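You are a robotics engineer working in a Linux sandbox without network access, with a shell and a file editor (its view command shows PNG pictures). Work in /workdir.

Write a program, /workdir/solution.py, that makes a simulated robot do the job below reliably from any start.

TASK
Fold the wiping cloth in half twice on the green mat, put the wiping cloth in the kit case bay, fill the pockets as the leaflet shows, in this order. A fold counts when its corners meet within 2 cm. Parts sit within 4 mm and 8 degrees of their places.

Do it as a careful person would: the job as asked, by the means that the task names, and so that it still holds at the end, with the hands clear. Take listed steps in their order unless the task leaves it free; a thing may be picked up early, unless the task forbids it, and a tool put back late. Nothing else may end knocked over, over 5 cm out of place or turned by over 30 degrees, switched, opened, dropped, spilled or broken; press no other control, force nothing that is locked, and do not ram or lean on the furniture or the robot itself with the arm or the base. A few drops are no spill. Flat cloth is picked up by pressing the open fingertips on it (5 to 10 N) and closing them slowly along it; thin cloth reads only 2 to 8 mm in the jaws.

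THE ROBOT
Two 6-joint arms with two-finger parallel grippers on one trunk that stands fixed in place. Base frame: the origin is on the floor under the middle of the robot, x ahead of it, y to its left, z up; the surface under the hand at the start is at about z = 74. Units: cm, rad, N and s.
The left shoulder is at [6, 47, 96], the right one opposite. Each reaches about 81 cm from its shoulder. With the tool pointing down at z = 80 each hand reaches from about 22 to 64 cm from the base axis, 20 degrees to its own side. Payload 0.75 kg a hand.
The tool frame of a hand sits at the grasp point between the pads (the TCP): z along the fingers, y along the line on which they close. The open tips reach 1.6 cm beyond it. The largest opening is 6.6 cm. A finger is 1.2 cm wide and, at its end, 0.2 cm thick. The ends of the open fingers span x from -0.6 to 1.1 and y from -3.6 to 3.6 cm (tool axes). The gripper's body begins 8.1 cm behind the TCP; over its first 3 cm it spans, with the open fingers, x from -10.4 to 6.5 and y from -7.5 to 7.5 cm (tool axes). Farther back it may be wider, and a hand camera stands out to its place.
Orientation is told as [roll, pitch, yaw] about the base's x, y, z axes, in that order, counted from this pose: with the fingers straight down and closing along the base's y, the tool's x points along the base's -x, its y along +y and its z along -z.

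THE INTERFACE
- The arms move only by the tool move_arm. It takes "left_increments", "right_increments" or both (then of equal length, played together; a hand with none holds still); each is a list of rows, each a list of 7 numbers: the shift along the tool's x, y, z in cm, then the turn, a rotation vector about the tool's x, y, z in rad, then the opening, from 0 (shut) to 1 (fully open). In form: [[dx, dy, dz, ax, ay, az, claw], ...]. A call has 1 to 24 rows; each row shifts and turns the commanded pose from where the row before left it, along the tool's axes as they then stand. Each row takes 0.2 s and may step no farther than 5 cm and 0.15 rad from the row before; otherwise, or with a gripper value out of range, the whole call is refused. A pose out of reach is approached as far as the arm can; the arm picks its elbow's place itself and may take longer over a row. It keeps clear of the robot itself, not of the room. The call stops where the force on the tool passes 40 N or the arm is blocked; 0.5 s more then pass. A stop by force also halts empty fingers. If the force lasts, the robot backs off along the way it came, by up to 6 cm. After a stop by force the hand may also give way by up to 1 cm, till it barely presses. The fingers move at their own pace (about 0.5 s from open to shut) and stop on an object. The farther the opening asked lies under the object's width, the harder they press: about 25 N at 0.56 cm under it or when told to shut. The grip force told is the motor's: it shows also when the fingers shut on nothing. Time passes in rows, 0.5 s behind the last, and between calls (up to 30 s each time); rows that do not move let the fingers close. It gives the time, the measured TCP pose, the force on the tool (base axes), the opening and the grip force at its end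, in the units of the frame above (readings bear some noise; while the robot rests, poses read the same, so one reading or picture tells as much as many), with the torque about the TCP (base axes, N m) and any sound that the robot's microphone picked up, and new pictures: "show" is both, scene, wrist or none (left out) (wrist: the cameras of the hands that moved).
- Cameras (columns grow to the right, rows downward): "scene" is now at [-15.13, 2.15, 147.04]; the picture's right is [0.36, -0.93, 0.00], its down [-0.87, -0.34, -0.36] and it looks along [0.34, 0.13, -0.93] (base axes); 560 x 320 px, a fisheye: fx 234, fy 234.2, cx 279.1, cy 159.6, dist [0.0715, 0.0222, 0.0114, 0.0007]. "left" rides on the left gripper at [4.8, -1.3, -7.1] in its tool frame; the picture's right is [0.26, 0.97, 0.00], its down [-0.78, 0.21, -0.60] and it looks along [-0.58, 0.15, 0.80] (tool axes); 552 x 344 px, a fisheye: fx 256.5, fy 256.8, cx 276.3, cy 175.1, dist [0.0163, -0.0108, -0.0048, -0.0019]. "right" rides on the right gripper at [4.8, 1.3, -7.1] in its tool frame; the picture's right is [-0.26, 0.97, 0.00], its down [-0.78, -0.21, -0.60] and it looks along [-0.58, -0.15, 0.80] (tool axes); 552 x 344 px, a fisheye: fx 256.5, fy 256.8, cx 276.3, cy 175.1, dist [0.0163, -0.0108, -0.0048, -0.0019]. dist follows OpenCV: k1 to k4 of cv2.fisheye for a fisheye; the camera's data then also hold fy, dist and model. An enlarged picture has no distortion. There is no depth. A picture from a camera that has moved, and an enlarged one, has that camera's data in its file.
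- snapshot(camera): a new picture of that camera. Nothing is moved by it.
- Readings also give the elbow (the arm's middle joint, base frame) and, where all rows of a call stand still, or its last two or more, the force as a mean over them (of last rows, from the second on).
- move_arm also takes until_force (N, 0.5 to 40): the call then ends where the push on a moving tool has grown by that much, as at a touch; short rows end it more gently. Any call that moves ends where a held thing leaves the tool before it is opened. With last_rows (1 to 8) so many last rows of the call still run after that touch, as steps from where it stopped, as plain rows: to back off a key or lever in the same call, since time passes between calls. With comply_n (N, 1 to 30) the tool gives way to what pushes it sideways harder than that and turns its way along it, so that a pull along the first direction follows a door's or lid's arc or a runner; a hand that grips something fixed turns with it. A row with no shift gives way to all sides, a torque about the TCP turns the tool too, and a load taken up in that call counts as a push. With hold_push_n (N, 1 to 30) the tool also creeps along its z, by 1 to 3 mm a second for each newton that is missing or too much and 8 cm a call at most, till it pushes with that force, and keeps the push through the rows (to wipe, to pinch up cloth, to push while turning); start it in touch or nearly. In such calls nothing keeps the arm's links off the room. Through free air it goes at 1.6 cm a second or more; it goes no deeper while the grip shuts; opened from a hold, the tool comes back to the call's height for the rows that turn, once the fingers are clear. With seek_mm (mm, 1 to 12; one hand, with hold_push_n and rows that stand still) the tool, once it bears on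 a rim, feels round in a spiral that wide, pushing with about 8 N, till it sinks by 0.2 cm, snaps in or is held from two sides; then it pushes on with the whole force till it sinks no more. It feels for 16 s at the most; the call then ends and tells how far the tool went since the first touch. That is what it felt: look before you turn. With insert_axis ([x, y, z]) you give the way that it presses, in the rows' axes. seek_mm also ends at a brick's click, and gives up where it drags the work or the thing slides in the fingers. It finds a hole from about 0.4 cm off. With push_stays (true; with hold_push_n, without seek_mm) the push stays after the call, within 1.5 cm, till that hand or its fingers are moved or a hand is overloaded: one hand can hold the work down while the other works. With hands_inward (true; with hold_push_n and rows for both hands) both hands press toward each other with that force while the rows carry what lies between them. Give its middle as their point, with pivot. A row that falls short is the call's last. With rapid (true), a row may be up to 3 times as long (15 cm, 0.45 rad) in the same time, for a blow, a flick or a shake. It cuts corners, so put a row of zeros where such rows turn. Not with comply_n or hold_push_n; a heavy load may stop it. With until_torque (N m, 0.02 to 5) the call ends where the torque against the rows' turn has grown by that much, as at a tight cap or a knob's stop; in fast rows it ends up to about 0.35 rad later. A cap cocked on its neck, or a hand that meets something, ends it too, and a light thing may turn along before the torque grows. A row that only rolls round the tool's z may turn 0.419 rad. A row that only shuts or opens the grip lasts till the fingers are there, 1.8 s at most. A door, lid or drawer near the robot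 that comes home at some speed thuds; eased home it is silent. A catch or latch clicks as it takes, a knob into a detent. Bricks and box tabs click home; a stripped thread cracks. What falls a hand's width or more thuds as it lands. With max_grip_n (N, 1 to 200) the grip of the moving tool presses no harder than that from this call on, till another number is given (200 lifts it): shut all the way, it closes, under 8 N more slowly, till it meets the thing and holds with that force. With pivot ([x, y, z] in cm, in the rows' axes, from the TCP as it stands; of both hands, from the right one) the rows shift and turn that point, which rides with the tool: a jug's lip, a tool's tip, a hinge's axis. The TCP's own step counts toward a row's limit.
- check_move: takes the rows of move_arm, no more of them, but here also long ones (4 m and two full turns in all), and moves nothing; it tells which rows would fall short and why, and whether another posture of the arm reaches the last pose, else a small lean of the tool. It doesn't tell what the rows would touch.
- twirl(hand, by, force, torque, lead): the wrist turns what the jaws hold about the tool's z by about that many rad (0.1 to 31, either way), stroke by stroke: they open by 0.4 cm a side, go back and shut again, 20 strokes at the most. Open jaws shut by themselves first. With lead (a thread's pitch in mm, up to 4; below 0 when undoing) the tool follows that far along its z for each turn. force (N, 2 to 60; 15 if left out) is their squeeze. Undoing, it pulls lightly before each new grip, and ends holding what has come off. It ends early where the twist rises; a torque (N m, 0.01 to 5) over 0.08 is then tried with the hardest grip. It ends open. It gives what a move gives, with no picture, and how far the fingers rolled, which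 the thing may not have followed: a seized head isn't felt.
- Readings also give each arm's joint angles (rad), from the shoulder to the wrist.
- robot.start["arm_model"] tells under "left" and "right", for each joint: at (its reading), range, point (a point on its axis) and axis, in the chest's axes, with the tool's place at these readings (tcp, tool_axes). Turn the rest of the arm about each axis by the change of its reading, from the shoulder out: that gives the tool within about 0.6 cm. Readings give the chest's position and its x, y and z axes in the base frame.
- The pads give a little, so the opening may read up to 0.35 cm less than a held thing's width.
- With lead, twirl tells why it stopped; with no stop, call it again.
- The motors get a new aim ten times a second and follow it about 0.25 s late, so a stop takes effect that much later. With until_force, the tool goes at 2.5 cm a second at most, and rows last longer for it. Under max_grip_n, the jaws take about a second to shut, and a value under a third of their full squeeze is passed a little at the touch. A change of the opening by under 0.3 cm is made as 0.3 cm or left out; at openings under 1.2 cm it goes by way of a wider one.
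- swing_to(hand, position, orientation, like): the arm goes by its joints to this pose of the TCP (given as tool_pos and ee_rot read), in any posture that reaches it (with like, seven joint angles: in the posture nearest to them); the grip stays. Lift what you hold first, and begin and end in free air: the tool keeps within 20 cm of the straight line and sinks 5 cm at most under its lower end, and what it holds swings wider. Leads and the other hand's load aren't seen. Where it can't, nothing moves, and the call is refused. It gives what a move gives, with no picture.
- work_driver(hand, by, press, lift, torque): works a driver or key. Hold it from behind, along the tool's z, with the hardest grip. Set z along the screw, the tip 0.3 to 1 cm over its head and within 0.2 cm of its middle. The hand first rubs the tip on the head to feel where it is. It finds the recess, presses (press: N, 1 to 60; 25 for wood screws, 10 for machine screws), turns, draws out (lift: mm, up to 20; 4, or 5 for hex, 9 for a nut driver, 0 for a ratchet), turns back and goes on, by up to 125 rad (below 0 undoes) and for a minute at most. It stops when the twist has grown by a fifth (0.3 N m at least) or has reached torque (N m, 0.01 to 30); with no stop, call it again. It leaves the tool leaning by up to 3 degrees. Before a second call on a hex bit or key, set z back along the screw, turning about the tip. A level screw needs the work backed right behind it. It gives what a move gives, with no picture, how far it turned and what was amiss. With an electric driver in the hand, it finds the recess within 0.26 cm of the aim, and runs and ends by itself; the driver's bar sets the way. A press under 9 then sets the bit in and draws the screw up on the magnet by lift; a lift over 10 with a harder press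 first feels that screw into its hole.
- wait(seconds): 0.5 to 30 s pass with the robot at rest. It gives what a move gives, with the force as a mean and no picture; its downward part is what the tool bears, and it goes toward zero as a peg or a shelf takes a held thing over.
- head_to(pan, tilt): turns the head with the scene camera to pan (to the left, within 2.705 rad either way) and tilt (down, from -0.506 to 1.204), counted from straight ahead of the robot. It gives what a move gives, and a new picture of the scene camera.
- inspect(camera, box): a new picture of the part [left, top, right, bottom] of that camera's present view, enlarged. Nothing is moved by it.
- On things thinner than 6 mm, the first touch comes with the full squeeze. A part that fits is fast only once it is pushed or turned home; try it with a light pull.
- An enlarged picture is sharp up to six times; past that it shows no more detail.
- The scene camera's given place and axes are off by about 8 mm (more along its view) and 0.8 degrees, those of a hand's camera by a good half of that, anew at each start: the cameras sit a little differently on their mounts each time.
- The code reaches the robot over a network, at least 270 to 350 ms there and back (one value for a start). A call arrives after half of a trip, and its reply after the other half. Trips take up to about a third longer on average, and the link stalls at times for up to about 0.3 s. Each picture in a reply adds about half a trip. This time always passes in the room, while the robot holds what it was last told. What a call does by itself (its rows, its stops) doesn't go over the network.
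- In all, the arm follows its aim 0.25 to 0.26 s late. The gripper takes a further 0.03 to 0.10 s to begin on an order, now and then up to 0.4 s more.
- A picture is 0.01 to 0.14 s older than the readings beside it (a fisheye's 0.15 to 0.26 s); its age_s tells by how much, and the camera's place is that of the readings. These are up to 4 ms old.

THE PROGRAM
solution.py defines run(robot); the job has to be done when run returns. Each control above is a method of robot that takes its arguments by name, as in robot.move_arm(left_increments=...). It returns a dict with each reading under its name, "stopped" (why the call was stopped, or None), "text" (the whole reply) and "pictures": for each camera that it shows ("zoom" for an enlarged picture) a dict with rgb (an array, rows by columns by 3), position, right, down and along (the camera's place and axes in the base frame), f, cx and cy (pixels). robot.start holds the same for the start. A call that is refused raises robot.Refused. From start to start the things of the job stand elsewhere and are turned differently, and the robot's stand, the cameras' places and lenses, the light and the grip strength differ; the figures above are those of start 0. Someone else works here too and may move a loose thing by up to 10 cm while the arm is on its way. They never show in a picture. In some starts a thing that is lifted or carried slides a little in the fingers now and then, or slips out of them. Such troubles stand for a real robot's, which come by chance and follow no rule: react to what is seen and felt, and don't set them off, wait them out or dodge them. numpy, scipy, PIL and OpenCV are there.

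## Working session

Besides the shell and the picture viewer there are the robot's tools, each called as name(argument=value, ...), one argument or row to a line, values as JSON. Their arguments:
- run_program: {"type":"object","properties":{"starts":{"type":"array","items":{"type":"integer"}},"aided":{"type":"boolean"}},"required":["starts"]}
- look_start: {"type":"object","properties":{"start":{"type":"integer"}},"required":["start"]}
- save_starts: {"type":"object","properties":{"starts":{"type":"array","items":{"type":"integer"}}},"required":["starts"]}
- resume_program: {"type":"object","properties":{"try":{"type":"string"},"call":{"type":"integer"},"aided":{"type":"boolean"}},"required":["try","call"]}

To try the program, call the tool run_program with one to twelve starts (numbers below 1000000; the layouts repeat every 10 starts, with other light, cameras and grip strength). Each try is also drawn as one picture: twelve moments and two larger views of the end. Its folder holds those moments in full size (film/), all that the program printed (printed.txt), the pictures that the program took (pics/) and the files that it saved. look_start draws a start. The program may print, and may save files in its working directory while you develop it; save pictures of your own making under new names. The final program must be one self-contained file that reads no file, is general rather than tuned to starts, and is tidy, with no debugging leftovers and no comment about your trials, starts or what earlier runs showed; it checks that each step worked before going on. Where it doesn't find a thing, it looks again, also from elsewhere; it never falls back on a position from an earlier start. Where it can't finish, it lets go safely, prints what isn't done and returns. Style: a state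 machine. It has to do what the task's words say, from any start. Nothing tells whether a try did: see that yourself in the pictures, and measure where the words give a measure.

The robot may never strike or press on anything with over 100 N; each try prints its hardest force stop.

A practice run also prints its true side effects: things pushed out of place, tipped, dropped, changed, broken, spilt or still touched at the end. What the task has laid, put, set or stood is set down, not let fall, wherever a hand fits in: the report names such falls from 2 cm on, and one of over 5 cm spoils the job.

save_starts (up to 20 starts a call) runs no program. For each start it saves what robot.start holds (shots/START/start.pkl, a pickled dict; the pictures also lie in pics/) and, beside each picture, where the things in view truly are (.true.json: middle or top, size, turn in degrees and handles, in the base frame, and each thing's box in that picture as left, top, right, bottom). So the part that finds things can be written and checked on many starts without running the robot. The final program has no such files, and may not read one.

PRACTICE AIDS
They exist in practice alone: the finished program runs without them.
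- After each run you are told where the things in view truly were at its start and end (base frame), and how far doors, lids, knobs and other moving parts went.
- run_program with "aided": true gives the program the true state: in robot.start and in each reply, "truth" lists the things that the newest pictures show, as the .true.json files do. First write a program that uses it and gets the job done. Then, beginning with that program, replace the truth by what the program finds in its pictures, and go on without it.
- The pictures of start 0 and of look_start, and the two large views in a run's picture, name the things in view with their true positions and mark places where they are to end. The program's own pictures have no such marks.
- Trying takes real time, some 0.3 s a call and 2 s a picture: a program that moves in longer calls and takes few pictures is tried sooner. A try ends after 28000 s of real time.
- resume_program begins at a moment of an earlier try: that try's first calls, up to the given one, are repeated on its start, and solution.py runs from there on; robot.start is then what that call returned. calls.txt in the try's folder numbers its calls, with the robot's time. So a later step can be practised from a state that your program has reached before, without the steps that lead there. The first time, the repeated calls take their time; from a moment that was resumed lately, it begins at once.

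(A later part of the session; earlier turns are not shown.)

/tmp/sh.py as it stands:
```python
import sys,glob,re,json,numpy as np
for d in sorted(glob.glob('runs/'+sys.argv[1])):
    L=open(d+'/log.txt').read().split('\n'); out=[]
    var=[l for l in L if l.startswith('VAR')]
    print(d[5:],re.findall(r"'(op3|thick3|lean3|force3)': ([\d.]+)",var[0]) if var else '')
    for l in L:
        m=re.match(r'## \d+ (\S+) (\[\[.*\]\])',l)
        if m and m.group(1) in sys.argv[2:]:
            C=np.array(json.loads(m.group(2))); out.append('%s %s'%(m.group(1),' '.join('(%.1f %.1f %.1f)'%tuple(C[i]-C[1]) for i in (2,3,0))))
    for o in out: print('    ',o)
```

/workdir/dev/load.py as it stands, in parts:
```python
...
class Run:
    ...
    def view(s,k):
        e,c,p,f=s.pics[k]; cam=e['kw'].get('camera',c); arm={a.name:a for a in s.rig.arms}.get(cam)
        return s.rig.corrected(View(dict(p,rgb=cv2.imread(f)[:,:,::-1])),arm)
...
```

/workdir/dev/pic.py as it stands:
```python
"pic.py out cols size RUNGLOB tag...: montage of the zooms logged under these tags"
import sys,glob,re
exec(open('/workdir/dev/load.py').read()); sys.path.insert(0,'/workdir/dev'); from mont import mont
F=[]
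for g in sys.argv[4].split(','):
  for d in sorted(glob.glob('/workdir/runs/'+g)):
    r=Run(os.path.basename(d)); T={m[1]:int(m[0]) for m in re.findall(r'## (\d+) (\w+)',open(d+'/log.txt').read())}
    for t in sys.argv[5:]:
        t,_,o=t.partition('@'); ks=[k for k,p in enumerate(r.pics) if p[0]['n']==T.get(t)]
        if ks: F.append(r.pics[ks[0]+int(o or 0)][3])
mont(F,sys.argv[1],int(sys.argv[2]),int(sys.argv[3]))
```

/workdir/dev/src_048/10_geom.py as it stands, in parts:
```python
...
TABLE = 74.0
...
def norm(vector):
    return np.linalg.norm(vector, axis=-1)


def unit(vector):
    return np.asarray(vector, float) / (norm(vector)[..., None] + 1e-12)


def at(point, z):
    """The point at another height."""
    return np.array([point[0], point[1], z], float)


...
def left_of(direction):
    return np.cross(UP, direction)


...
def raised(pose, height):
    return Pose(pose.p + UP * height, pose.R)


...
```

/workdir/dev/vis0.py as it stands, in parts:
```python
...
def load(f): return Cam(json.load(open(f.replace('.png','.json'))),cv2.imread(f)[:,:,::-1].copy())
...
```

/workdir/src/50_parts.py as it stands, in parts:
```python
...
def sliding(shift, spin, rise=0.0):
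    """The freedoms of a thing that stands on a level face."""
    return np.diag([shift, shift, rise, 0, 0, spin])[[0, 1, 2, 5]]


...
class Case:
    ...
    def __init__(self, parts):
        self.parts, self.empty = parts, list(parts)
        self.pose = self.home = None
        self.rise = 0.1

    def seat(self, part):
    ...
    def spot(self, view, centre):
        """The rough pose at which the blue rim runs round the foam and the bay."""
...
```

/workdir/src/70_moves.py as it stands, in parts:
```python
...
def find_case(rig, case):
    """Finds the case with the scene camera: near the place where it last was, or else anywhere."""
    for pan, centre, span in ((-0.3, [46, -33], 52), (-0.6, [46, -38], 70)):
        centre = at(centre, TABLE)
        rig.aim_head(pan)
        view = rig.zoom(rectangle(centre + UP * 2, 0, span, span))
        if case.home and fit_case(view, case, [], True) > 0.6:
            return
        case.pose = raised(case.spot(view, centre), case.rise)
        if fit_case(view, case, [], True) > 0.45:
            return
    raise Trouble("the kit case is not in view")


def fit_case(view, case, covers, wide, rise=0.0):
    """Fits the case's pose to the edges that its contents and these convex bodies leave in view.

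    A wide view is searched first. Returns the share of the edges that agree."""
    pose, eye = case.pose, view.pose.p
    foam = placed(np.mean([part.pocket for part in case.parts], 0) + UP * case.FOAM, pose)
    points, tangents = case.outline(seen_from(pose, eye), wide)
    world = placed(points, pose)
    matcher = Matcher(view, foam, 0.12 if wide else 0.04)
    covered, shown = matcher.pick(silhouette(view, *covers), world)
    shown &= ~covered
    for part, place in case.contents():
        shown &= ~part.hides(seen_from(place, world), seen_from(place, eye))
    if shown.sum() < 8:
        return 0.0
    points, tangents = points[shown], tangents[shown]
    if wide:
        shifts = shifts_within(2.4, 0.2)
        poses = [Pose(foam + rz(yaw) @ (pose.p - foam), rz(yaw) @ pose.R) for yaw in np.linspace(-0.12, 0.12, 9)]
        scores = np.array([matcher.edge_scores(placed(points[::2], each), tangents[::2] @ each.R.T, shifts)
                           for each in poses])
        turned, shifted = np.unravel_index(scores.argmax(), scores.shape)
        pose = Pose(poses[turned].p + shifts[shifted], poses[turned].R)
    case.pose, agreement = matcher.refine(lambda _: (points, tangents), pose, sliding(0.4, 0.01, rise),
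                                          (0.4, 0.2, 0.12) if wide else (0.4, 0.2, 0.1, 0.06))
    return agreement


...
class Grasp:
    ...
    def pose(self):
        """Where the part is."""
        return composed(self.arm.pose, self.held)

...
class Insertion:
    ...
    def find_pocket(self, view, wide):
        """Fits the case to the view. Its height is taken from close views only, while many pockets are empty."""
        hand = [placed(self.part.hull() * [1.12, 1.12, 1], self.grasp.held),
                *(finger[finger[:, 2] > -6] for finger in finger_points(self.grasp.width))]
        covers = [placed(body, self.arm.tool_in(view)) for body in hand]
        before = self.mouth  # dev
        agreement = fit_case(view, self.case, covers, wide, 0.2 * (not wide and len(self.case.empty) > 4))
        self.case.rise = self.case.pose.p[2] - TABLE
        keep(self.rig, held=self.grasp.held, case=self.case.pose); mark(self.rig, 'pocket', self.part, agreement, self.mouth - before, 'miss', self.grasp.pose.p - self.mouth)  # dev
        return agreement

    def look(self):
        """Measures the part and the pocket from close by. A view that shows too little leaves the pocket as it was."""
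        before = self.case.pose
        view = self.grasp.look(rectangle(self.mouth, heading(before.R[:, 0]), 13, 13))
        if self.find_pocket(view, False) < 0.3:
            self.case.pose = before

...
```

```bash
cd /workdir; python3 - <<'E'
p='src/70_moves.py'; s=open(p).read()
s=s.replace("raised(case.spot(view, centre), case.rise)","raised(case.spot(view, centre), 0.1)")
s=s.replace('''        """Fits the case to the view. Its height is taken from close views only, while many pockets are empty."""
''','''        """Fits the case to what the hand leaves of it in this view. Returns the share of the edges that agree."""
''').replace("[1.12, 1.12, 1]","[1.08, 1.08, 1]")
s=s.replace("fit_case(view, self.case, covers, wide, 0.2 * (not wide and len(self.case.empty) > 4))\n        self.case.rise = self.case.pose.p[2] - TABLE\n","fit_case(view, self.case, covers, wide)\n")
s=s.replace("def fit_case(view, case, covers, wide, rise=0.0):","def fit_case(view, case, covers, wide):").replace("sliding(0.4, 0.01, rise)","sliding(0.4, 0.01, 0 if wide else 0.15)")
s=s.replace("if self.find_pocket(view, False) < 0.3:","if self.find_pocket(view, False) < 0.5:")
open(p,'w').write(s)
p='src/50_parts.py'; s=open(p).read(); s=s.replace("        self.rise = 0.1\n",""); open(p,'w').write(s)
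E
cat dev/tr2.py dev/sh.py; python3 dev/tr2.py '047_*' late2 late1 late0 laid2 last free2 fold2
```

```text
exec(open('/workdir/dev/load.py').read())
import ast
for d in sorted(glob.glob('/workdir/runs/'+sys.argv[1]),key=lambda d:int(d.split('start')[1])):
    L=open(d+'/log.txt').read().split('\n'); D={}
    for l in L:
        m=re.match(r'## (\d+) (\S+) (\[\[.*?\]\]) (\S+) (\S+)',l)
        if m: D[m[2]]=(int(m[1]),np.array(ast.literal_eval(m[3])))
    if 'laid2' not in D: continue
    r=Run(os.path.basename(d)); print(os.path.basename(d))
    for t in sys.argv[2:]:
        if t not in D: continue
        n,C=D[t]; e=[e for e in r.log[:n] if 'left_tool_pos' in e['r']][-1]
        for a in r.rig.arms: a.update(e['r'])
        print('  %-6s'%t,'far',C[[0,3]].mean(0)[:2],'top',C[[1,2]].mean(0),'off',(C[[1,2]].mean(0)-C[[0,3]].mean(0))[:2],'R',r.rig.right.tip,'L',r.rig.left.tip)
exec(open('/workdir/dev/load.py').read())
import ast
for d in sorted(glob.glob('/workdir/runs/'+sys.argv[1])):
    if not os.path.exists(d+'/log.txt'): continue
    L=open(d+'/log.txt').read().split('\n'); rows=[]
    for l in L:
        m=re.match(r'## (\d+) (\S+) (\[\[.*?\]\]) (\S+) (\S+)',l)
        if m: rows.append((m[2],np.array(ast.literal_eval(m[3]))))
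    D=dict(rows)
    if 'bay' not in D: continue
    to=unit(at(D['bay'].mean(0)-D['rim3'].mean(0),0)) if 'rim3' in D else -LEFT
    print(os.path.basename(d), [l for l in L if l.startswith(('down ','under ','shut '))])
    on=False
    for t,C in rows:
        on|=t=='fold2'
        if on:
            e=(C-C[3]); print('   %-8s'%t,'along',(e@to).round(1)[[2,1,0]],'aside',(e@left_of(to)).round(1)[[2,1,0]],'z',(C[:,2]-74).round(1)[[3,2,1,0]],'c3',C[3][:2],'max %.1f'%norm(C[:,None]-C[None]).max())
047_start125
  late2  far [54.55 -2.35] top [48.3 -1.1 83.8] off [-6.25  1.25] R [46.82  0.7  81.35] L [47.03 10.97 80.03]
  late1  far [54.5  -2.65] top [51.45 -1.1  79.45] off [-3.05  1.55] R [49.68  1.01 77.55] L [49.85 11.11 77.4 ]
  late0  far [54.6 -2.7] top [52.8  -1.2  78.35] off [-1.8  1.5] R [50.94  0.77 76.41] L [51.23 10.97 76.32]
  laid2  far [55.35 -2.65] top [53.9 -1.3 77.9] off [-1.45  1.35] R [52.04  0.64 75.98] L [52.34 10.78 75.96]
  last   far [56.1 -3.4] top [54.7  -2.45 77.8 ] off [-1.4   0.95] R [52.78 -0.19 75.87] L [53.83 14.45 83.28]
  free2  far [56.15 -3.4 ] top [54.7  -2.45 77.8 ] off [-1.45  0.95] R [52.78 -0.19 75.87] L [53.83 14.45 83.28]
  fold2  far [54.85 -8.4 ] top [53.75 -8.15 74.6 ] off [-1.1   0.25] R [ 34.18 -33.11  96.05] L [34.44 32.85 98.19]
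047_start130
  late2  far [54.3   3.15] top [47.6   3.75 84.2 ] off [-6.7  0.6] R [45.7   6.34 81.53] L [46.35 16.9  80.01]
  late1  far [54.3  2.8] top [51.25  3.7  79.7 ] off [-3.05  0.9 ] R [49.03  6.58 77.49] L [49.43 17.15 77.4 ]
  late0  far [54.7   2.65] top [52.65  3.15 78.7 ] off [-2.05  0.5 ] R [50.37  5.96 76.37] L [50.9  16.54 76.41]
  laid2  far [55.15  2.6 ] top [53.45  2.85 78.2 ] off [-1.7   0.25] R [51.14  5.62 75.92] L [52.16 16.33 75.75]
  last   far [55.8  2.3] top [54.   2.2 78. ] off [-1.8 -0.1] R [51.77  5.07 75.72] L [53.68 20.12 83.12]
  free2  far [55.8  2.3] top [54.   2.2 78. ] off [-1.8 -0.1] R [51.77  5.07 75.72] L [53.68 20.12 83.12]
  fold2  far [54.55 -2.8 ] top [53.   -3.45 74.5 ] off [-1.55 -0.65] R [ 34.19 -32.96  95.66] L [34.67 32.75 98.1 ]
047_start142
  late2  far [56.75 -1.8 ] top [50.75 -0.9  83.3 ] off [-6.   0.9] R [48.68  1.14 80.4 ] L [48.53 11.76 80.38]
  late1  far [56.8 -1.9] top [53.45 -1.55 79.8 ] off [-3.35  0.35] R [51.07  0.69 77.27] L [51.   11.17 77.45]
  late0  far [56.95 -2.1 ] top [55.   -1.5  79.15] off [-1.95  0.6 ] R [52.54  0.54 76.52] L [52.32 11.02 76.37]
  laid2  far [57.75 -2.15] top [56.3  -1.45 78.45] off [-1.45  0.7 ] R [53.81  0.5  75.81] L [53.97 11.   75.73]
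  last   far [58.15 -2.45] top [56.75 -2.15 78.1 ] off [-1.4  0.3] R [54.18  0.19 75.76] L [55.08 14.69 82.71]
  free2  far [58.15 -2.45] top [56.8  -2.15 78.1 ] off [-1.35  0.3 ] R [54.18  0.19 75.76] L [55.08 14.69 82.71]
  fold2  far [57.5 -6.9] top [56.2  -7.65 74.55] off [-1.3  -0.75] R [ 34.18 -33.17  95.75] L [34.82 33.09 98.55]
047_start153
  late2  far [54.8  -1.15] top [48.8  0.  84. ] off [-6.    1.15] R [45.59  1.13 81.61] L [44.06 11.33 80.73]
  late1  far [54.6 -1.2] top [52.5   0.5  79.25] off [-2.1  1.7] R [48.93  1.85 77.5 ] L [47.76 11.95 77.44]
  late0  far [54.65 -1.25] top [53.5   0.55 78.35] off [-1.15  1.8 ] R [50.11  1.62 76.43] L [48.76 11.84 76.42]
  laid2  far [54.65 -1.45] top [54.35  0.6  77.8 ] off [-0.3   2.05] R [50.98  1.56 75.88] L [49.78 11.91 75.89]
  last   far [55.25 -2.25] top [55.4  -0.4  77.25] off [0.15 1.85] R [51.69  0.87 75.5 ] L [51.11 15.83 83.28]
  free2  far [55.25 -2.25] top [55.4  -0.4  77.25] off [0.15 1.85] R [51.69  0.87 75.5 ] L [51.11 15.83 83.28]
  fold2  far [54.35 -7.55] top [55.   -6.8  74.65] off [0.65 0.75] R [ 34.24 -33.14  95.96] L [34.61 32.9  98.12]
047_start164
  late2  far [54.95 -3.25] top [48.95 -1.95 83.05] off [-6.   1.3] R [47.53  0.38 81.05] L [46.88 10.16 80.36]
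  late1  far [55.  -3.3] top [51.5  -1.95 79.25] off [-3.5   1.35] R [49.92  0.59 77.59] L [49.47 10.08 77.24]
  late0  far [54.8  -3.55] top [53.   -2.2  78.15] off [-1.8   1.35] R [51.33  0.22 76.42] L [50.78  9.77 76.41]
  laid2  far [55.  -3.9] top [54.2 -2.4 77.6] off [-0.8  1.5] R [52.47 -0.13 75.81] L [51.95  9.44 75.87]
  last   far [56.   -4.25] top [55.3 -3.8 77.5] off [-0.7   0.45] R [53.76 -1.51 75.52] L [53.55 13.89 82.76]
  free2  far [56.   -4.25] top [55.3 -3.8 77.5] off [-0.7   0.45] R [53.76 -1.51 75.52] L [53.55 13.89 82.76]
  fold2  far [55.15 -8.85] top [54.   -9.75 74.45] off [-1.15 -0.9 ] R [ 34.19 -33.14  95.98] L [34.45 32.99 98.5 ]
047_start175
  late2  far [56.35 -2.  ] top [50.6 -0.7 83. ] off [-5.75  1.3 ] R [48.64  0.82 80.13] L [47.6  11.1  80.55]
  late1  far [56.45 -2.05] top [53.   -0.45 80.2 ] off [-3.45  1.6 ] R [51.17  0.73 77.44] L [50.25 11.49 77.48]
  late0  far [56.55 -2.25] top [54.45 -0.4  79.15] off [-2.1   1.85] R [52.64  0.49 76.38] L [51.48 11.18 76.28]
  laid2  far [57.35 -2.25] top [55.75 -0.45 78.7 ] off [-1.6  1.8] R [53.89  0.37 75.89] L [52.87 11.13 75.85]
  last   far [57.7 -2.7] top [56.8 -1.8 78.1] off [-0.9  0.9] R [54.34 -0.11 75.79] L [54.05 14.38 83.35]
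  free2  far [57.75 -2.7 ] top [56.8 -1.8 78.1] off [-0.95  0.9 ] R [54.34 -0.11 75.79] L [54.05 14.38 83.35]
  fold2  far [57.   -7.55] top [56.6  -7.65 74.7 ] off [-0.4 -0.1] R [ 34.36 -33.37  95.74] L [34.77 33.01 98.82]
047_start186
  late2  far [55.25 -3.3 ] top [48.   -2.45 84.2 ] off [-7.25  0.85] R [45.7  -1.44 81.3 ] L [45.82  8.28 80.39]
  late1  far [55.25 -3.3 ] top [51.25 -3.7  79.8 ] off [-4.  -0.4] R [48.72 -2.55 77.39] L [48.81  7.05 77.32]
  late0  far [55.3 -3.3] top [52.35 -3.9  78.85] off [-2.95 -0.6 ] R [49.83 -2.83 76.45] L [50.08  6.74 76.31]
  laid2  far [55.65 -3.5 ] top [53.95 -3.75 78.25] off [-1.7  -0.25] R [51.42 -2.8  75.75] L [51.63  6.78 75.83]
  last   far [55.85 -3.5 ] top [54.45 -4.5  78.05] off [-1.4 -1. ] R [51.88 -3.39 75.51] L [53.4  10.5  83.27]
  free2  far [55.85 -3.5 ] top [54.45 -4.5  78.  ] off [-1.4 -1. ] R [51.88 -3.39 75.51] L [53.4  10.5  83.27]
  fold2  far [55.85 -3.5 ] top [54.55 -5.6  74.45] off [-1.3 -2.1] R [ 34.23 -33.05  95.92] L [34.64 32.68 98.49]
047_start197
  late2  far [54.5  -0.05] top [48.7   2.25 85.3 ] off [-5.8  2.3] R [45.83  2.58 81.82] L [44.71 12.71 80.46]
  late1  far [54.6  -0.05] top [53.15  1.65 79.45] off [-1.45  1.7 ] R [49.2   2.65 77.23] L [48.66 13.11 77.32]
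  late0  far [54.6  -0.25] top [54.3   1.45 78.5 ] off [-0.3  1.7] R [50.21  2.27 76.36] L [49.66 12.81 76.4 ]
  laid2  far [54.85 -0.35] top [55.9   1.45 77.9 ] off [1.05 1.8 ] R [51.66  2.32 75.78] L [50.99 12.92 75.86]
  last   far [55.05 -0.55] top [56.15  1.2  77.75] off [1.1  1.75] R [51.88  2.22 75.78] L [52.03 16.32 83.23]
  free2  far [55.05 -0.55] top [56.15  1.2  77.75] off [1.1  1.75] R [51.88  2.22 75.78] L [52.03 16.32 83.23]
  fold2  far [54.35 -5.15] top [55.65 -4.6  74.9 ] off [1.3  0.55] R [ 34.21 -33.16  95.82] L [34.41 32.87 98.33]
047_start208
  late2  far [56.55 -3.  ] top [50.7  -1.65 83.25] off [-5.85  1.35] R [48.98  0.19 80.32] L [48.55 10.98 80.19]
  late1  far [56.65 -3.  ] top [53.3 -1.3 80. ] off [-3.35  1.7 ] R [51.48  0.59 77.42] L [51.3  11.35 77.42]
  late0  far [56.75 -3.25] top [54.7  -1.3  79.05] off [-2.05  1.95] R [52.85  0.41 76.47] L [52.78 11.2  76.51]
  laid2  far [57.35 -3.45] top [56.15 -1.4  78.5 ] off [-1.2   2.05] R [54.19  0.29 75.86] L [53.85 11.11 75.8 ]
  last   far [58.   -4.15] top [57.5  -2.85 77.75] off [-0.5  1.3] R [54.83 -0.32 75.75] L [55.1  14.85 82.79]
  free2  far [58.   -4.15] top [57.5  -2.85 77.75] off [-0.5  1.3] R [54.83 -0.32 75.75] L [55.1  14.85 82.79]
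  fold2  far [56.85 -9.6 ] top [56.85 -9.4  74.8 ] off [0.  0.2] R [ 34.2  -33.08  95.74] L [34.8  32.92 98.52]
047_start219
  late2  far [54.25 -1.85] top [48.7  -0.75 83.9 ] off [-5.55  1.1 ] R [46.59  0.71 81.55] L [45.23 11.16 80.72]
  late1  far [54.25 -1.85] top [51.85 -0.45 79.2 ] off [-2.4  1.4] R [49.35  1.22 77.36] L [48.15 11.69 77.48]
  late0  far [54.3 -1.9] top [53.2  -0.25 78.25] off [-1.1   1.65] R [50.74  1.21 76.36] L [49.32 11.67 76.33]
  laid2  far [55.1  -1.55] top [54.3  -0.1  77.85] off [-0.8   1.45] R [51.8   1.3  75.93] L [50.73 11.79 75.91]
  last   far [55.7  -2.05] top [54.95 -0.8  77.6 ] off [-0.75  1.25] R [52.31  0.82 75.84] L [51.85 15.44 83.17]
  free2  far [55.7  -2.05] top [54.95 -0.8  77.6 ] off [-0.75  1.25] R [52.31  0.82 75.84] L [51.85 15.44 83.17]
  fold2  far [54.95 -7.05] top [54.75 -6.7  74.65] off [-0.2   0.35] R [ 34.25 -33.07  95.89] L [34.62 33.01 98.14]
047_start220
  late2  far [53.6   3.15] top [47.25  4.8  84.6 ] off [-6.35  1.65] R [45.15  6.56 81.68] L [44.6  17.45 80.05]
  late1  far [53.6   3.15] top [50.1   4.35 79.95] off [-3.5  1.2] R [47.65  6.37 77.53] L [47.44 17.29 77.44]
  late0  far [54.35  3.2 ] top [52.1   4.45 78.8 ] off [-2.25  1.25] R [49.5   6.35 76.43] L [49.21 17.31 76.38]
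  laid2  far [55.   3.2] top [53.25  4.4  78.4 ] off [-1.75  1.2 ] R [50.59  6.31 76.08] L [50.72 17.39 75.95]
  last   far [55.7  2.6] top [54.25  3.25 77.9 ] off [-1.45  0.65] R [51.49  5.39 75.75] L [52.15 21.18 83.61]
  free2  far [55.7  2.6] top [54.25  3.25 77.9 ] off [-1.45  0.65] R [51.49  5.39 75.75] L [52.15 21.18 83.61]
  fold2  far [54.55 -2.65] top [53.25 -2.7  74.6 ] off [-1.3  -0.05] R [ 34.1  -32.75  96.09] L [34.64 32.86 98.07]
047_start231
  late2  far [55.45 -2.55] top [50.3  -1.55 83.  ] off [-5.15  1.  ] R [47.51  0.73 80.19] L [46.57 10.1  80.19]
  late1  far [55.45 -2.65] top [53.15 -1.6  79.85] off [-2.3   1.05] R [50.16  0.86 77.44] L [49.11 10.18 77.44]
  late0  far [55.05 -2.95] top [54.75 -1.55 79.05] off [-0.3  1.4] R [51.69  0.8  76.61] L [50.67 10.06 76.34]
  laid2  far [55.05 -2.9 ] top [55.25 -1.75 78.4 ] off [0.2  1.15] R [52.13  0.56 75.94] L [51.24  9.71 75.85]
  last   far [55.4 -3.5] top [55.65 -2.3  78.15] off [0.25 1.2 ] R [52.55  0.04 75.71] L [52.78 13.36 83.58]
  free2  far [55.4 -3.5] top [55.65 -2.3  78.15] off [0.25 1.2 ] R [52.55  0.04 75.71] L [52.78 13.36 83.58]
  fold2  far [54.5 -8.6] top [55.1 -9.2 74.6] off [ 0.6 -0.6] R [ 34.32 -33.14  96.01] L [34.59 33.04 98.14]
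```

```bash
cd /workdir; python3 dev/sh.py '047_start2[0-3][0189]' | cut -c1-130;  python3 dev/sh.py '047_start1[257]5' | cut -c1-130
```

```text
047_start208 []
   fold2    along [-0.1 -0.6 -0.3] aside [0.6 0.  0.7] z [0.1 0.7 0.9 0.1] c3 [56.5 -9.7] max 1.1
   twisted  along [-0.5  0.1 -0.6] aside [ 0.  -0.7 -0.2] z [0.2 0.8 0.9 0.1] c3 [54.6  9.2] max 1.2
   twisted  along [-0.6  0.2 -0.6] aside [-0.2 -0.8 -0.4] z [0.2 0.7 0.9 0.1] c3 [53.2 11.5] max 1.2
   under3   along [-0.6  0.2 -0.6] aside [-0.1 -0.7 -0.3] z [0.2 0.7 0.9 0.1] c3 [53.3 11.3] max 1.2
   shut3    along [-0.6  0.2 -0.6] aside [-0.2 -0.8 -0.4] z [0.2 0.7 0.9 0.1] c3 [53.4 11.3] max 1.2
   lift3    along [-0.6  0.9 -0.6] aside [-0.2 -0.6 -0.3] z [0.2 0.8 0.9 0.1] c3 [52.7 11.3] max 1.7
   rim3     along [-0.6  1.3 -0.4] aside [-0.1 -0.2 -0.3] z [0.2 0.5 0.6 0.1] c3 [ 51.6 -10.3] max 1.9
   half3    along [-0.4 -0.1 -0.2] aside [-0.1 -0.1 -0.2] z [0.5 0.8 3.8 0.1] c3 [ 50.4 -18.3] max 3.7
   in3      along [-0.2  1.9  0. ] aside [-0.   0.2  0. ] z [0.7 1.1 1.3 0.5] c3 [ 49.2 -25.9] max 2.1
   bay      along [-0.2  1.9  0. ] aside [-0.1  0.2  0. ] z [0.7 1.1 1.3 0.5] c3 [ 49.2 -25.9] max 2.1
047_start219 []
   fold2    along [-0.1 -0.8 -0.1] aside [0.4 0.2 0.8] z [0.2 0.6 0.7 0.1] c3 [54.6 -7.2] max 1.1
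   twisted  along [-0.4  0.3 -0.7] aside [-0.3 -0.9 -0.4] z [0.2 0.5 0.7 0.1] c3 [40.5 10.7] max 1.3
   under3   along [-0.4  0.3 -0.7] aside [-0.3 -0.9 -0.4] z [0.2 0.5 0.7 0.1] c3 [40.8 10.4] max 1.3
   shut3    along [-0.3  0.4 -0.6] aside [-0.2 -1.  -0.3] z [0.2 0.5 0.7 0.1] c3 [40.8 10.4] max 1.4
   lift3    along [-0.4  0.9 -0.6] aside [-0.2 -1.  -0.3] z [0.2 0.6 0.7 0.1] c3 [40.8 10. ] max 1.8
   rim3     along [-0.3  1.  -0.6] aside [-0.4 -1.3 -0.3] z [0.2 0.5 0.7 0.1] c3 [ 43.6 -13.2] max 1.9
   half3    along [-0.8  0.1 -0.2] aside [-0.7 -1.4 -0.5] z [1.1 1.7 3.6 0.1] c3 [ 46.4 -21.4] max 3.6
   in3      along [-0.1  1.7 -0.5] aside [-0.7 -1.6 -0.2] z [0.6 1.  1.1 0.5] c3 [ 49.  -29.3] max 2.7
   bay      along [-0.2  1.7 -0.5] aside [-0.8 -1.6 -0.2] z [0.6 1.  1.1 0.5] c3 [ 49.  -29.2] max 2.7
047_start220 []
   fold2    along [ 0.3 -0.4 -0.3] aside [-0.4 -1.3  0.9] z [0.3 0.5 0.7 0.1] c3 [54.1 -2.8] max 2.3
   twisted  along [ 0.4  1.4 -0.7] aside [ 0.4 -0.3 -0.3] z [0.3 0.5 0.7 0.1] c3 [55. 20.] max 2.2
   under3   along [ 0.4  1.3 -0.7] aside [ 0.3 -0.3 -0.4] z [0.3 0.5 0.7 0.1] c3 [55.4 20. ] max 2.1
   shut3    along [ 0.3  1.3 -0.7] aside [ 0.3 -0.3 -0.4] z [0.3 0.5 0.7 0.1] c3 [55.4 20. ] max 2.1
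   lift3    along [ 0.3  1.4 -0.8] aside [ 0.4 -0.4 -0.3] z [0.3 0.5 0.8 0.1] c3 [54.7 19.1] max 2.3
   rim3     along [ 0.2  1.3 -0.8] aside [ 0.3 -0.4 -0.3] z [0.2 0.4 0.7 0.1] c3 [61.6 -2. ] max 2.2
   half3    along [-0.5 -0.1 -0.5] aside [ 0.1 -0.7 -0.2] z [1.3 2.1 4.1 0.1] c3 [ 61.  -11.6] max 4.1
   in3      along [ 0.1  1.4 -1. ] aside [ 0.1 -0.6 -0.2] z [0.7 0.9 1.2 0.5] c3 [ 60.5 -20.2] max 2.6
   bay      along [ 0.1  1.7 -0.9] aside [ 0.  -0.4 -0.2] z [0.7 0.9 1.2 0.5] c3 [ 60.7 -19.9] max 2.7
047_start231 []
   fold2    along [ 0.4  0.  -0.3] aside [1.9 0.5 0.9] z [0.2 0.3 0.9 0.1] c3 [54.  -8.6] max 2.0
   twisted  along [-1.8 -0.6 -1.1] aside [ 0.9  0.1 -0.2] z [0.2 0.3 0.8 0.1] c3 [56.1  6.7] max 2.0
   under3   along [-1.7 -0.3 -1. ] aside [ 0.8  0.3 -0.1] z [0.2 0.3 0.8 0.1] c3 [56.2  6.8] max 1.8
   shut3    along [-1.7 -0.2 -1. ] aside [ 0.9  0.5 -0.2] z [0.2 0.4 0.8 0.1] c3 [56.2  6.9] max 1.9
   lift3    along [-1.7 -0.3 -1. ] aside [ 0.9  0.4 -0.2] z [0.2 0.4 0.8 0.1] c3 [55.6  6.1] max 1.9
   rim3     along [-1.8 -0.5 -1. ] aside [ 1.   0.5 -0.4] z [0.3 0.1 0.5 0.1] c3 [ 55.3 -16.4] max 2.1
   half3    along [-1.8 -0.2 -0.8] aside [ 0.9  0.9 -0.3] z [3.9 3.5 4.4 2.7] c3 [ 53.2 -23.7] max 2.1
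   in3      along [-2.3 -0.6 -1. ] aside [ 0.7  0.5 -0.1] z [0.6 0.8 1.1 0.5] c3 [ 49.4 -32.9] max 2.4
   bay      along [-2.2 -0.6 -0.9] aside [ 0.7  0.5 -0.1] z [0.6 0.8 1.1 0.5] c3 [ 49.7 -32.6] max 2.3
047_start125 []
   fold2    along [-0.1 -1.2 -0.5] aside [-0.5 -0.7  1. ] z [0.1 0.5 0.7 0.1] c3 [54.4 -8.7] max 1.9
   twisted  along [ 0.4  1.  -0.9] aside [-0.  -1.1 -0.7] z [0.1 0.4 0.7 0.1] c3 [50.  12.6] max 2.0
   under3   along [ 0.4  1.  -0.9] aside [ 0.1 -1.  -0.7] z [0.1 0.4 0.7 0.1] c3 [50.  12.5] max 2.0
   shut3    along [ 0.4  1.  -0.9] aside [-0.  -1.1 -0.7] z [0.1 0.4 0.7 0.1] c3 [50.  12.5] max 2.0
   lift3    along [ 0.4  1.1 -0.8] aside [ 0.1 -1.1 -0.7] z [0.1 0.4 0.7 0.1] c3 [49.4 11.4] max 2.0
   rim3     along [ 0.1  0.8 -0.9] aside [-0.  -1.1 -0.7] z [0.1 0.3 0.7 0.1] c3 [51.7 -8.8] max 1.8
   half3    along [0.1 1.  0.7] aside [-0.1 -1.  -0.6] z [3.4 3.9 4.7 1.3] c3 [ 53.8 -17.5] max 3.4
   in3      along [ 0.2  1.3 -0.8] aside [-0.1 -0.9 -0.6] z [0.6 0.9 1.1 0.5] c3 [ 53.4 -24.4] max 2.2
   bay      along [ 0.2  1.4 -0.8] aside [-0.  -0.8 -0.6] z [0.6 0.8 1.1 0.5] c3 [ 53.3 -24.2] max 2.3
047_start175 []
   fold2    along [ 0.  -0.5 -0.6] aside [ 0.4 -0.3  0.9] z [0.1 0.6 0.8 0.1] c3 [56.6 -7.9] max 1.4
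   twisted  along [-0.3  0.5 -0.9] aside [ 0.  -0.6 -0.5] z [0.1 0.6 0.8 0.1] c3 [51.5 10. ] max 1.6
   twisted  along [-0.3  0.7 -0.7] aside [-0.1 -0.5 -0.7] z [0.1 0.6 0.8 0.1] c3 [48.8 13.1] max 1.5
   under3   along [-0.3  0.8 -0.7] aside [-0.1 -0.4 -0.7] z [0.1 0.6 0.8 0.1] c3 [49.  12.8] max 1.6
   shut3    along [-0.3  0.7 -0.7] aside [-0.1 -0.5 -0.7] z [0.1 0.6 0.8 0.1] c3 [49.1 12.7] max 1.5
   lift3    along [-0.4  0.8 -0.8] aside [-0.2 -0.6 -0.7] z [0.1 0.6 0.9 0.1] c3 [49.1 11.6] max 1.8
   rim3     along [-0.6  0.8 -0.8] aside [-0.1 -0.5 -0.5] z [0.2 0.3 1.  0.1] c3 [ 51.1 -10.3] max 1.8
   half3    along [-0.4  1.  -0.7] aside [-0.1 -0.4 -0.5] z [3.6 3.9 4.8 2.5] c3 [ 52.6 -18. ] max 2.8
   in3      along [-0.4  1.1 -1. ] aside [-0.2 -0.4 -0.5] z [0.6 1.  1.3 0.5] c3 [ 52.5 -25. ] max 2.2
   bay      along [-0.4  1.1 -0.8] aside [-0.1 -0.3 -0.5] z [0.5 1.  1.3 0.5] c3 [ 52.5 -24.8] max 2.0
```

```bash
cd /workdir; python3 dev/pic.py view/a.png 4 420 '047_start219,047_start208' twisted under3 shut3 lift3 rim3 half3 in3 bay
```

```text
(no output)
```

View /workdir/view/a.png

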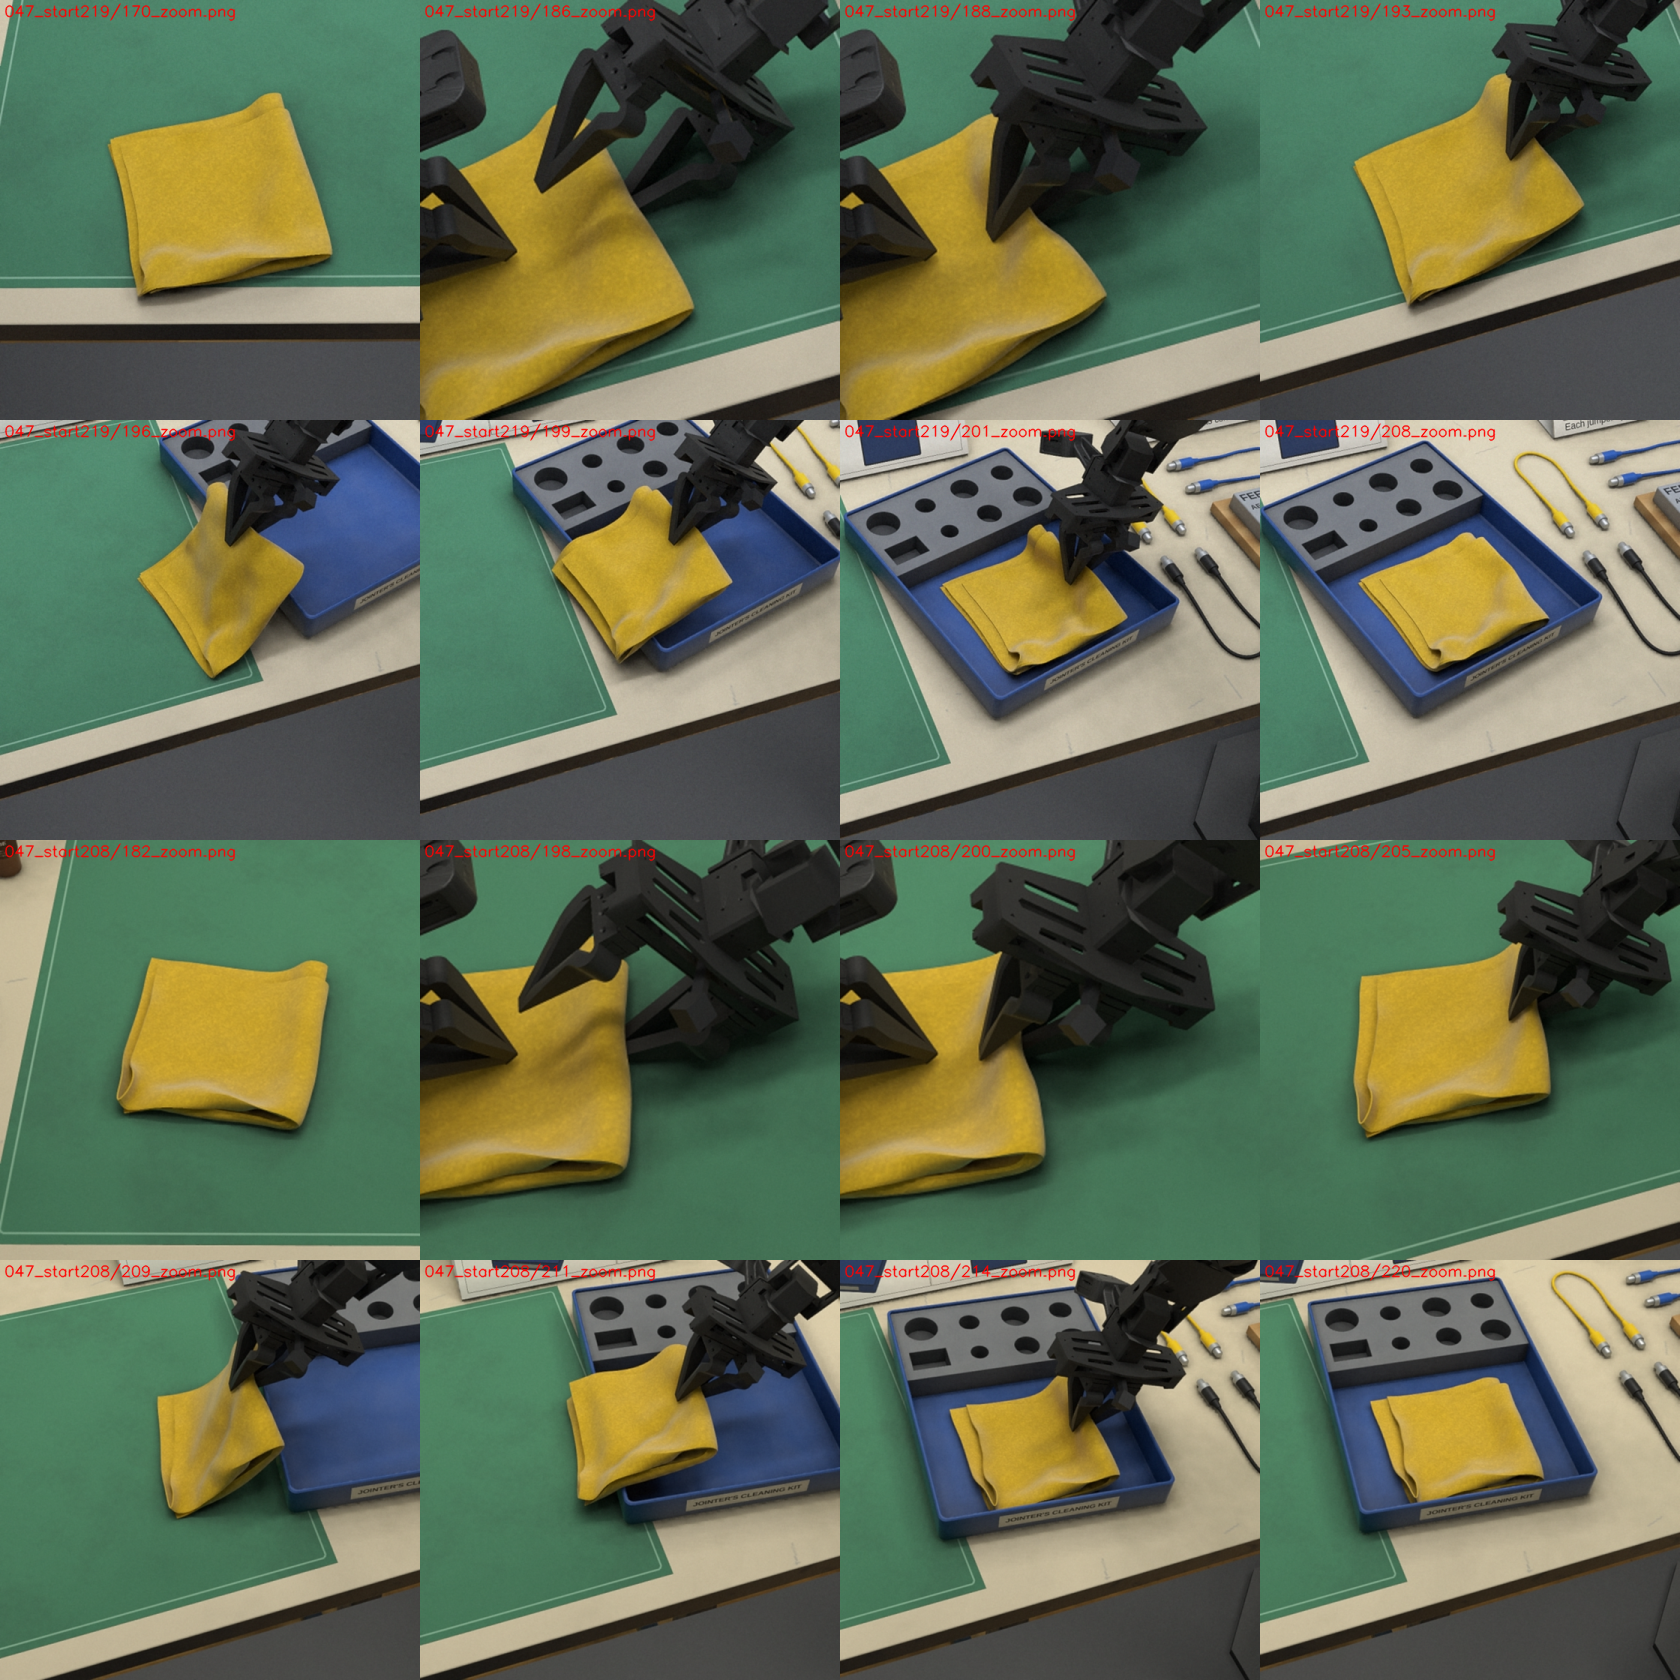

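```bash
cd /workdir; cat > dev/slip.py <<'E'
exec(open('/workdir/dev/load.py').read())
import ast
for d in sorted(glob.glob('/workdir/runs/'+sys.argv[1]),key=lambda d:int(d.split('start')[1])):
    L=open(d+'/log.txt').read().split('\n'); D={}
    for l in L:
        m=re.match(r'## (\d+) (\S+) (\[\[.*?\]\]) (\S+) (\S+)',l)
        if m: D[m[2]]=np.array(ast.literal_eval(m[3]))
    if 'bay' not in D or 'rim3' not in D: continue
    to=unit(at(D['in3'].mean(0)-D['rim3'].mean(0),0)); gap=[l.split()[-1] for l in L if l.startswith('gap')]
    def rel_(t): C=D[t]; e=C-C[[0,3]].mean(0); return e
    b=rel_('twisted'); s='%s %s'%(d[-3:],gap)
    f=lambda e:' '.join('%4.1f'%v for v in (e@to)[[0,3,2,1]])+' /'+' '.join('%4.1f'%v for v in (e@left_of(to))[[0,3,2,1]])
    s+=' tw '+f(b)+' | d1,d2:'
    for t in ('shut3','lift3','rim3','bay'): e=rel_(t)-b; s+=' %4.1f,%4.1f'%((e@to)[1],(e@to)[2])
    C=D['bay']; print(s,'| bay',f(rel_('bay')),'max %.1f'%norm(C[:,None]-C[None]).max())
E
python3 dev/slip.py '047_*'; python3 dev/slip.py '046_*'; cat runs/046_start101/log.txt | grep VAR; grep -h VAR runs/046_*/log.txt | cut -c1-150
```

```text
125 ['0.52'] tw -0.4  0.4  0.8  1.4 /-0.4  0.4  0.3 -0.8 | d1,d2:  0.0, 0.0  0.0,-0.0 -0.2,-0.3  0.4,-0.3 | bay -0.4  0.4  0.6  1.8 /-0.3  0.3  0.3 -0.5 max 2.3
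130 ['0.31'] tw -0.3  0.3  0.9  1.7 /-0.4  0.4  1.4  0.6 | d1,d2:  0.0, 0.0  0.2, 0.1  0.6, 0.4  0.8, 0.1 | bay -0.4  0.4  1.0  2.5 /-0.2  0.2  1.0  0.3 max 3.0
142 ['0.48'] tw -0.4  0.4  0.8  1.8 /-0.2  0.2  1.0  0.4 | d1,d2: -0.1, 0.0  0.3, 0.0  0.3,-0.2  0.4,-0.3 | bay -0.4  0.4  0.5  2.1 /-0.1  0.1  0.6  0.4 max 2.7
153 ['0.7'] tw -0.3  0.3 -0.6 -0.3 /-0.0  0.0 -0.4 -1.2 | d1,d2: -0.1,-0.1  0.3,-0.1  0.6,-0.1  1.2, 0.1 | bay -0.1  0.1 -0.5  0.9 / 0.1 -0.1 -0.5 -0.9 max 1.6
164 ['0.81'] tw -0.3  0.3  0.8  1.3 /-0.1  0.1  1.5  0.3 | d1,d2:  0.0, 0.0  0.3, 0.1  0.5,-0.3  1.1,-0.0 | bay -0.5  0.5  0.7  2.4 /-0.2  0.2  1.9  1.4 max 3.3
175 ['0.48'] tw -0.3  0.3  0.0  1.0 /-0.4  0.4  0.3 -0.1 | d1,d2:  0.0, 0.0  0.2,-0.1  0.1,-0.3  0.5,-0.1 | bay -0.4  0.4 -0.0  1.5 /-0.3  0.3  0.2 -0.0 max 2.0
186 ['0.6'] tw -0.2  0.2  1.2  1.2 /-0.2  0.2  3.1  1.1 | d1,d2: -0.0,-0.1 -0.1,-0.1 -0.2, 0.3 -0.2, 0.0 | bay -0.1  0.1  1.2  1.0 /-0.0  0.1  2.9  1.1 max 3.3
197 ['0.82'] tw -0.3  0.3 -1.5 -0.6 /-0.1  0.1 -0.4 -1.3 | d1,d2:  0.0, 0.0 -0.0,-0.1 -1.3,-1.1 -0.1,-0.5 | bay -0.2  0.2 -2.1 -0.8 / 0.1 -0.1 -0.8 -1.7 max 2.4
208 ['0.77'] tw -0.3  0.3 -0.3  0.5 /-0.2  0.2  0.0 -0.6 | d1,d2:  0.0, 0.0  0.7, 0.0  1.0,-0.1  1.4, 0.1 | bay  0.0  0.0 -0.2  1.9 / 0.0  0.0 -0.1  0.2 max 2.1
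219 ['0.62'] tw -0.3  0.3 -0.1  0.7 /-0.2  0.2 -0.1 -0.7 | d1,d2:  0.1, 0.1  0.6, 0.0  0.6, 0.0  1.3, 0.2 | bay -0.2  0.2  0.1  1.9 /-0.1  0.1 -0.7 -1.5 max 2.7
220 ['0.48'] tw -0.3  0.3  0.7  1.8 /-0.2  0.2  0.6 -0.1 | d1,d2: -0.1,-0.1  0.1,-0.0 -0.0,-0.1  0.4,-0.2 | bay -0.4  0.4  0.5  2.2 /-0.1  0.1  0.1 -0.3 max 2.7
231 ['0.43'] tw -0.6  0.6 -1.2 -0.0 /-0.1  0.1  0.9  0.2 | d1,d2:  0.3, 0.0  0.2, 0.0  0.1,-0.1 -0.1,-0.5 | bay -0.5  0.5 -1.7 -0.2 /-0.1  0.1  0.8  0.6 max 2.3
rt4 ['0.48'] tw  0.2 -0.2 -0.0  1.4 /-0.1  0.1 -0.7  0.4 | d1,d2: -0.2,-0.0 -0.2,-0.0 -0.6,-0.3 -1.0,-0.5 | bay  0.5 -0.5 -0.5  0.4 /-0.3  0.3 -0.4  1.5 max 2.2
t15 ['0.81'] tw  0.4 -0.4  0.2 -0.4 /-0.4  0.4 -1.1  0.7 | d1,d2:  0.1,-0.1  0.2,-0.0  0.1,-0.2  0.0, 0.0 | bay  0.4 -0.4  0.2 -0.4 /-0.4  0.4 -1.1  0.7 max 2.0
t23 ['0.3', '0.32'] tw  0.1 -0.1 -0.2  0.3 /-0.5  0.5  1.6  0.8 | d1,d2: -0.1, 0.1 -0.1, 0.1 -0.6, 0.1 -0.4, 0.5 | bay -0.3  0.3  0.3 -0.1 /-0.5  0.5  1.6  0.9 max 2.2
t36 ['0.7'] tw  0.3 -0.3  0.1  0.7 /-0.4  0.4 -2.1 -0.9 | d1,d2:  0.0, 0.1  0.1, 0.1  0.1, 0.3  4.8, 5.0 | bay -0.5  0.5  5.0  5.5 / 0.1 -0.1 -7.6 -5.9 max 9.5
t47 ['0.46'] tw  0.2 -0.2  0.2  0.9 /-0.5  0.5 -3.2 -2.4 | d1,d2: -0.4,-0.2 -0.8,-0.3 -1.7, 0.5 -2.3,-1.0 | bay  0.1 -0.1 -0.8 -1.4 /-0.6  0.6 -3.8 -2.8 max 4.5
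t69 ['0.36'] tw -0.4  0.4 -0.8  0.0 /-0.1  0.1 -0.2 -0.5 | d1,d2:  0.7, 0.0  1.0, 0.3  1.0, 0.3  1.1, 0.3 | bay -0.3  0.3 -0.6  1.1 / 0.1 -0.1 -1.3 -1.6 max 2.3
t70 ['0.87'] tw -0.7  0.7 -0.4 -0.9 / 0.1 -0.1  0.3 -2.1 | d1,d2: -0.1,-0.2 -0.2,-0.2 -4.4,-6.3 -3.7,-6.2 | bay -0.6  0.6 -6.6 -4.7 / 0.2 -0.2  2.6  2.3 max 7.7
t81 ['0.34'] tw -0.6  0.6 -2.0 -0.7 /-0.2  0.2 -0.4 -0.3 | d1,d2:  0.0,-0.2  0.0,-0.1 -0.2,-0.3 -0.1,-0.5 | bay -0.4  0.4 -2.5 -0.8 /-0.0  0.0 -1.0 -0.6 max 3.1
t92 ['0.0', '0.33'] tw -0.5  0.5 -1.5 -0.9 /-0.2  0.2 -1.2 -1.6 | d1,d2:  0.2,-0.1  0.2,-0.1 -0.4,-0.6 -0.2,-0.9 | bay -0.4  0.4 -2.4 -1.1 /-0.1  0.1 -1.1 -1.5 max 3.0
101 ['0.93'] tw -0.4  0.4 -0.9 -0.2 /-0.0  0.0  0.4 -0.2 | d1,d2:  0.1,-0.0  0.6, 0.1  0.7, 0.1  1.0, 0.3 | bay -0.2  0.2 -0.6  0.8 / 0.1 -0.1  0.2 -0.2 max 1.5
VAR {'S': 2, 'pin2': 0, 'ax': 0, 'ay': 0, 'lift': 0, 'lean': 0.8, 'advance': 0.55}
VAR {'S': 2, 'pin2': 0, 'ax': 0, 'ay': 0, 'lift': 0, 'lean': 0.8, 'advance': 0.55}
VAR {'S': 2, 'pin2': 1, 'ax': 0, 'ay': 0, 'lift': 0, 'lean': 0.8, 'advance': 0.55}
VAR {'S': 1, 'pin2': 1, 'ax': 0, 'ay': 0, 'lift': 0, 'lean': 0.8, 'advance': 0}
VAR {'S': 1, 'pin2': 0, 'ax': 0, 'ay': 0, 'lift': 2, 'lean': 0.95, 'advance': 0}
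VAR {'S': 1, 'pin2': 1, 'ax': 0, 'ay': 0, 'lift': 2, 'lean': 0.95, 'advance': 0}
VAR {'S': 1, 'pin2': 0, 'ax': 0, 'ay': 0, 'lift': 0, 'lean': 0.8, 'advance': 0}
VAR {'S': 1, 'pin2': 0, 'ax': 0, 'ay': 0, 'lift': 0, 'lean': 0.8, 'advance': 0.55}
VAR {'S': 1, 'pin2': 1, 'ax': 0, 'ay': 0, 'lift': 0, 'lean': 0.8, 'advance': 0.55}
VAR {'S': 2, 'pin2': 0, 'ax': 0, 'ay': 0, 'lift': 2, 'lean': 0.95, 'advance': 0}
VAR {'S': 2, 'pin2': 1, 'ax': 0, 'ay': 0, 'lift': 2, 'lean': 0.95, 'advance': 0}
VAR {'S': 2, 'pin2': 0, 'ax': 0, 'ay': 0, 'lift': 3, 'lean': 1.15, 'advance': 0}
VAR {'S': 2, 'pin2': 1, 'ax': 0, 'ay': 0, 'lift': 3, 'lean': 1.15, 'advance': 0}
```

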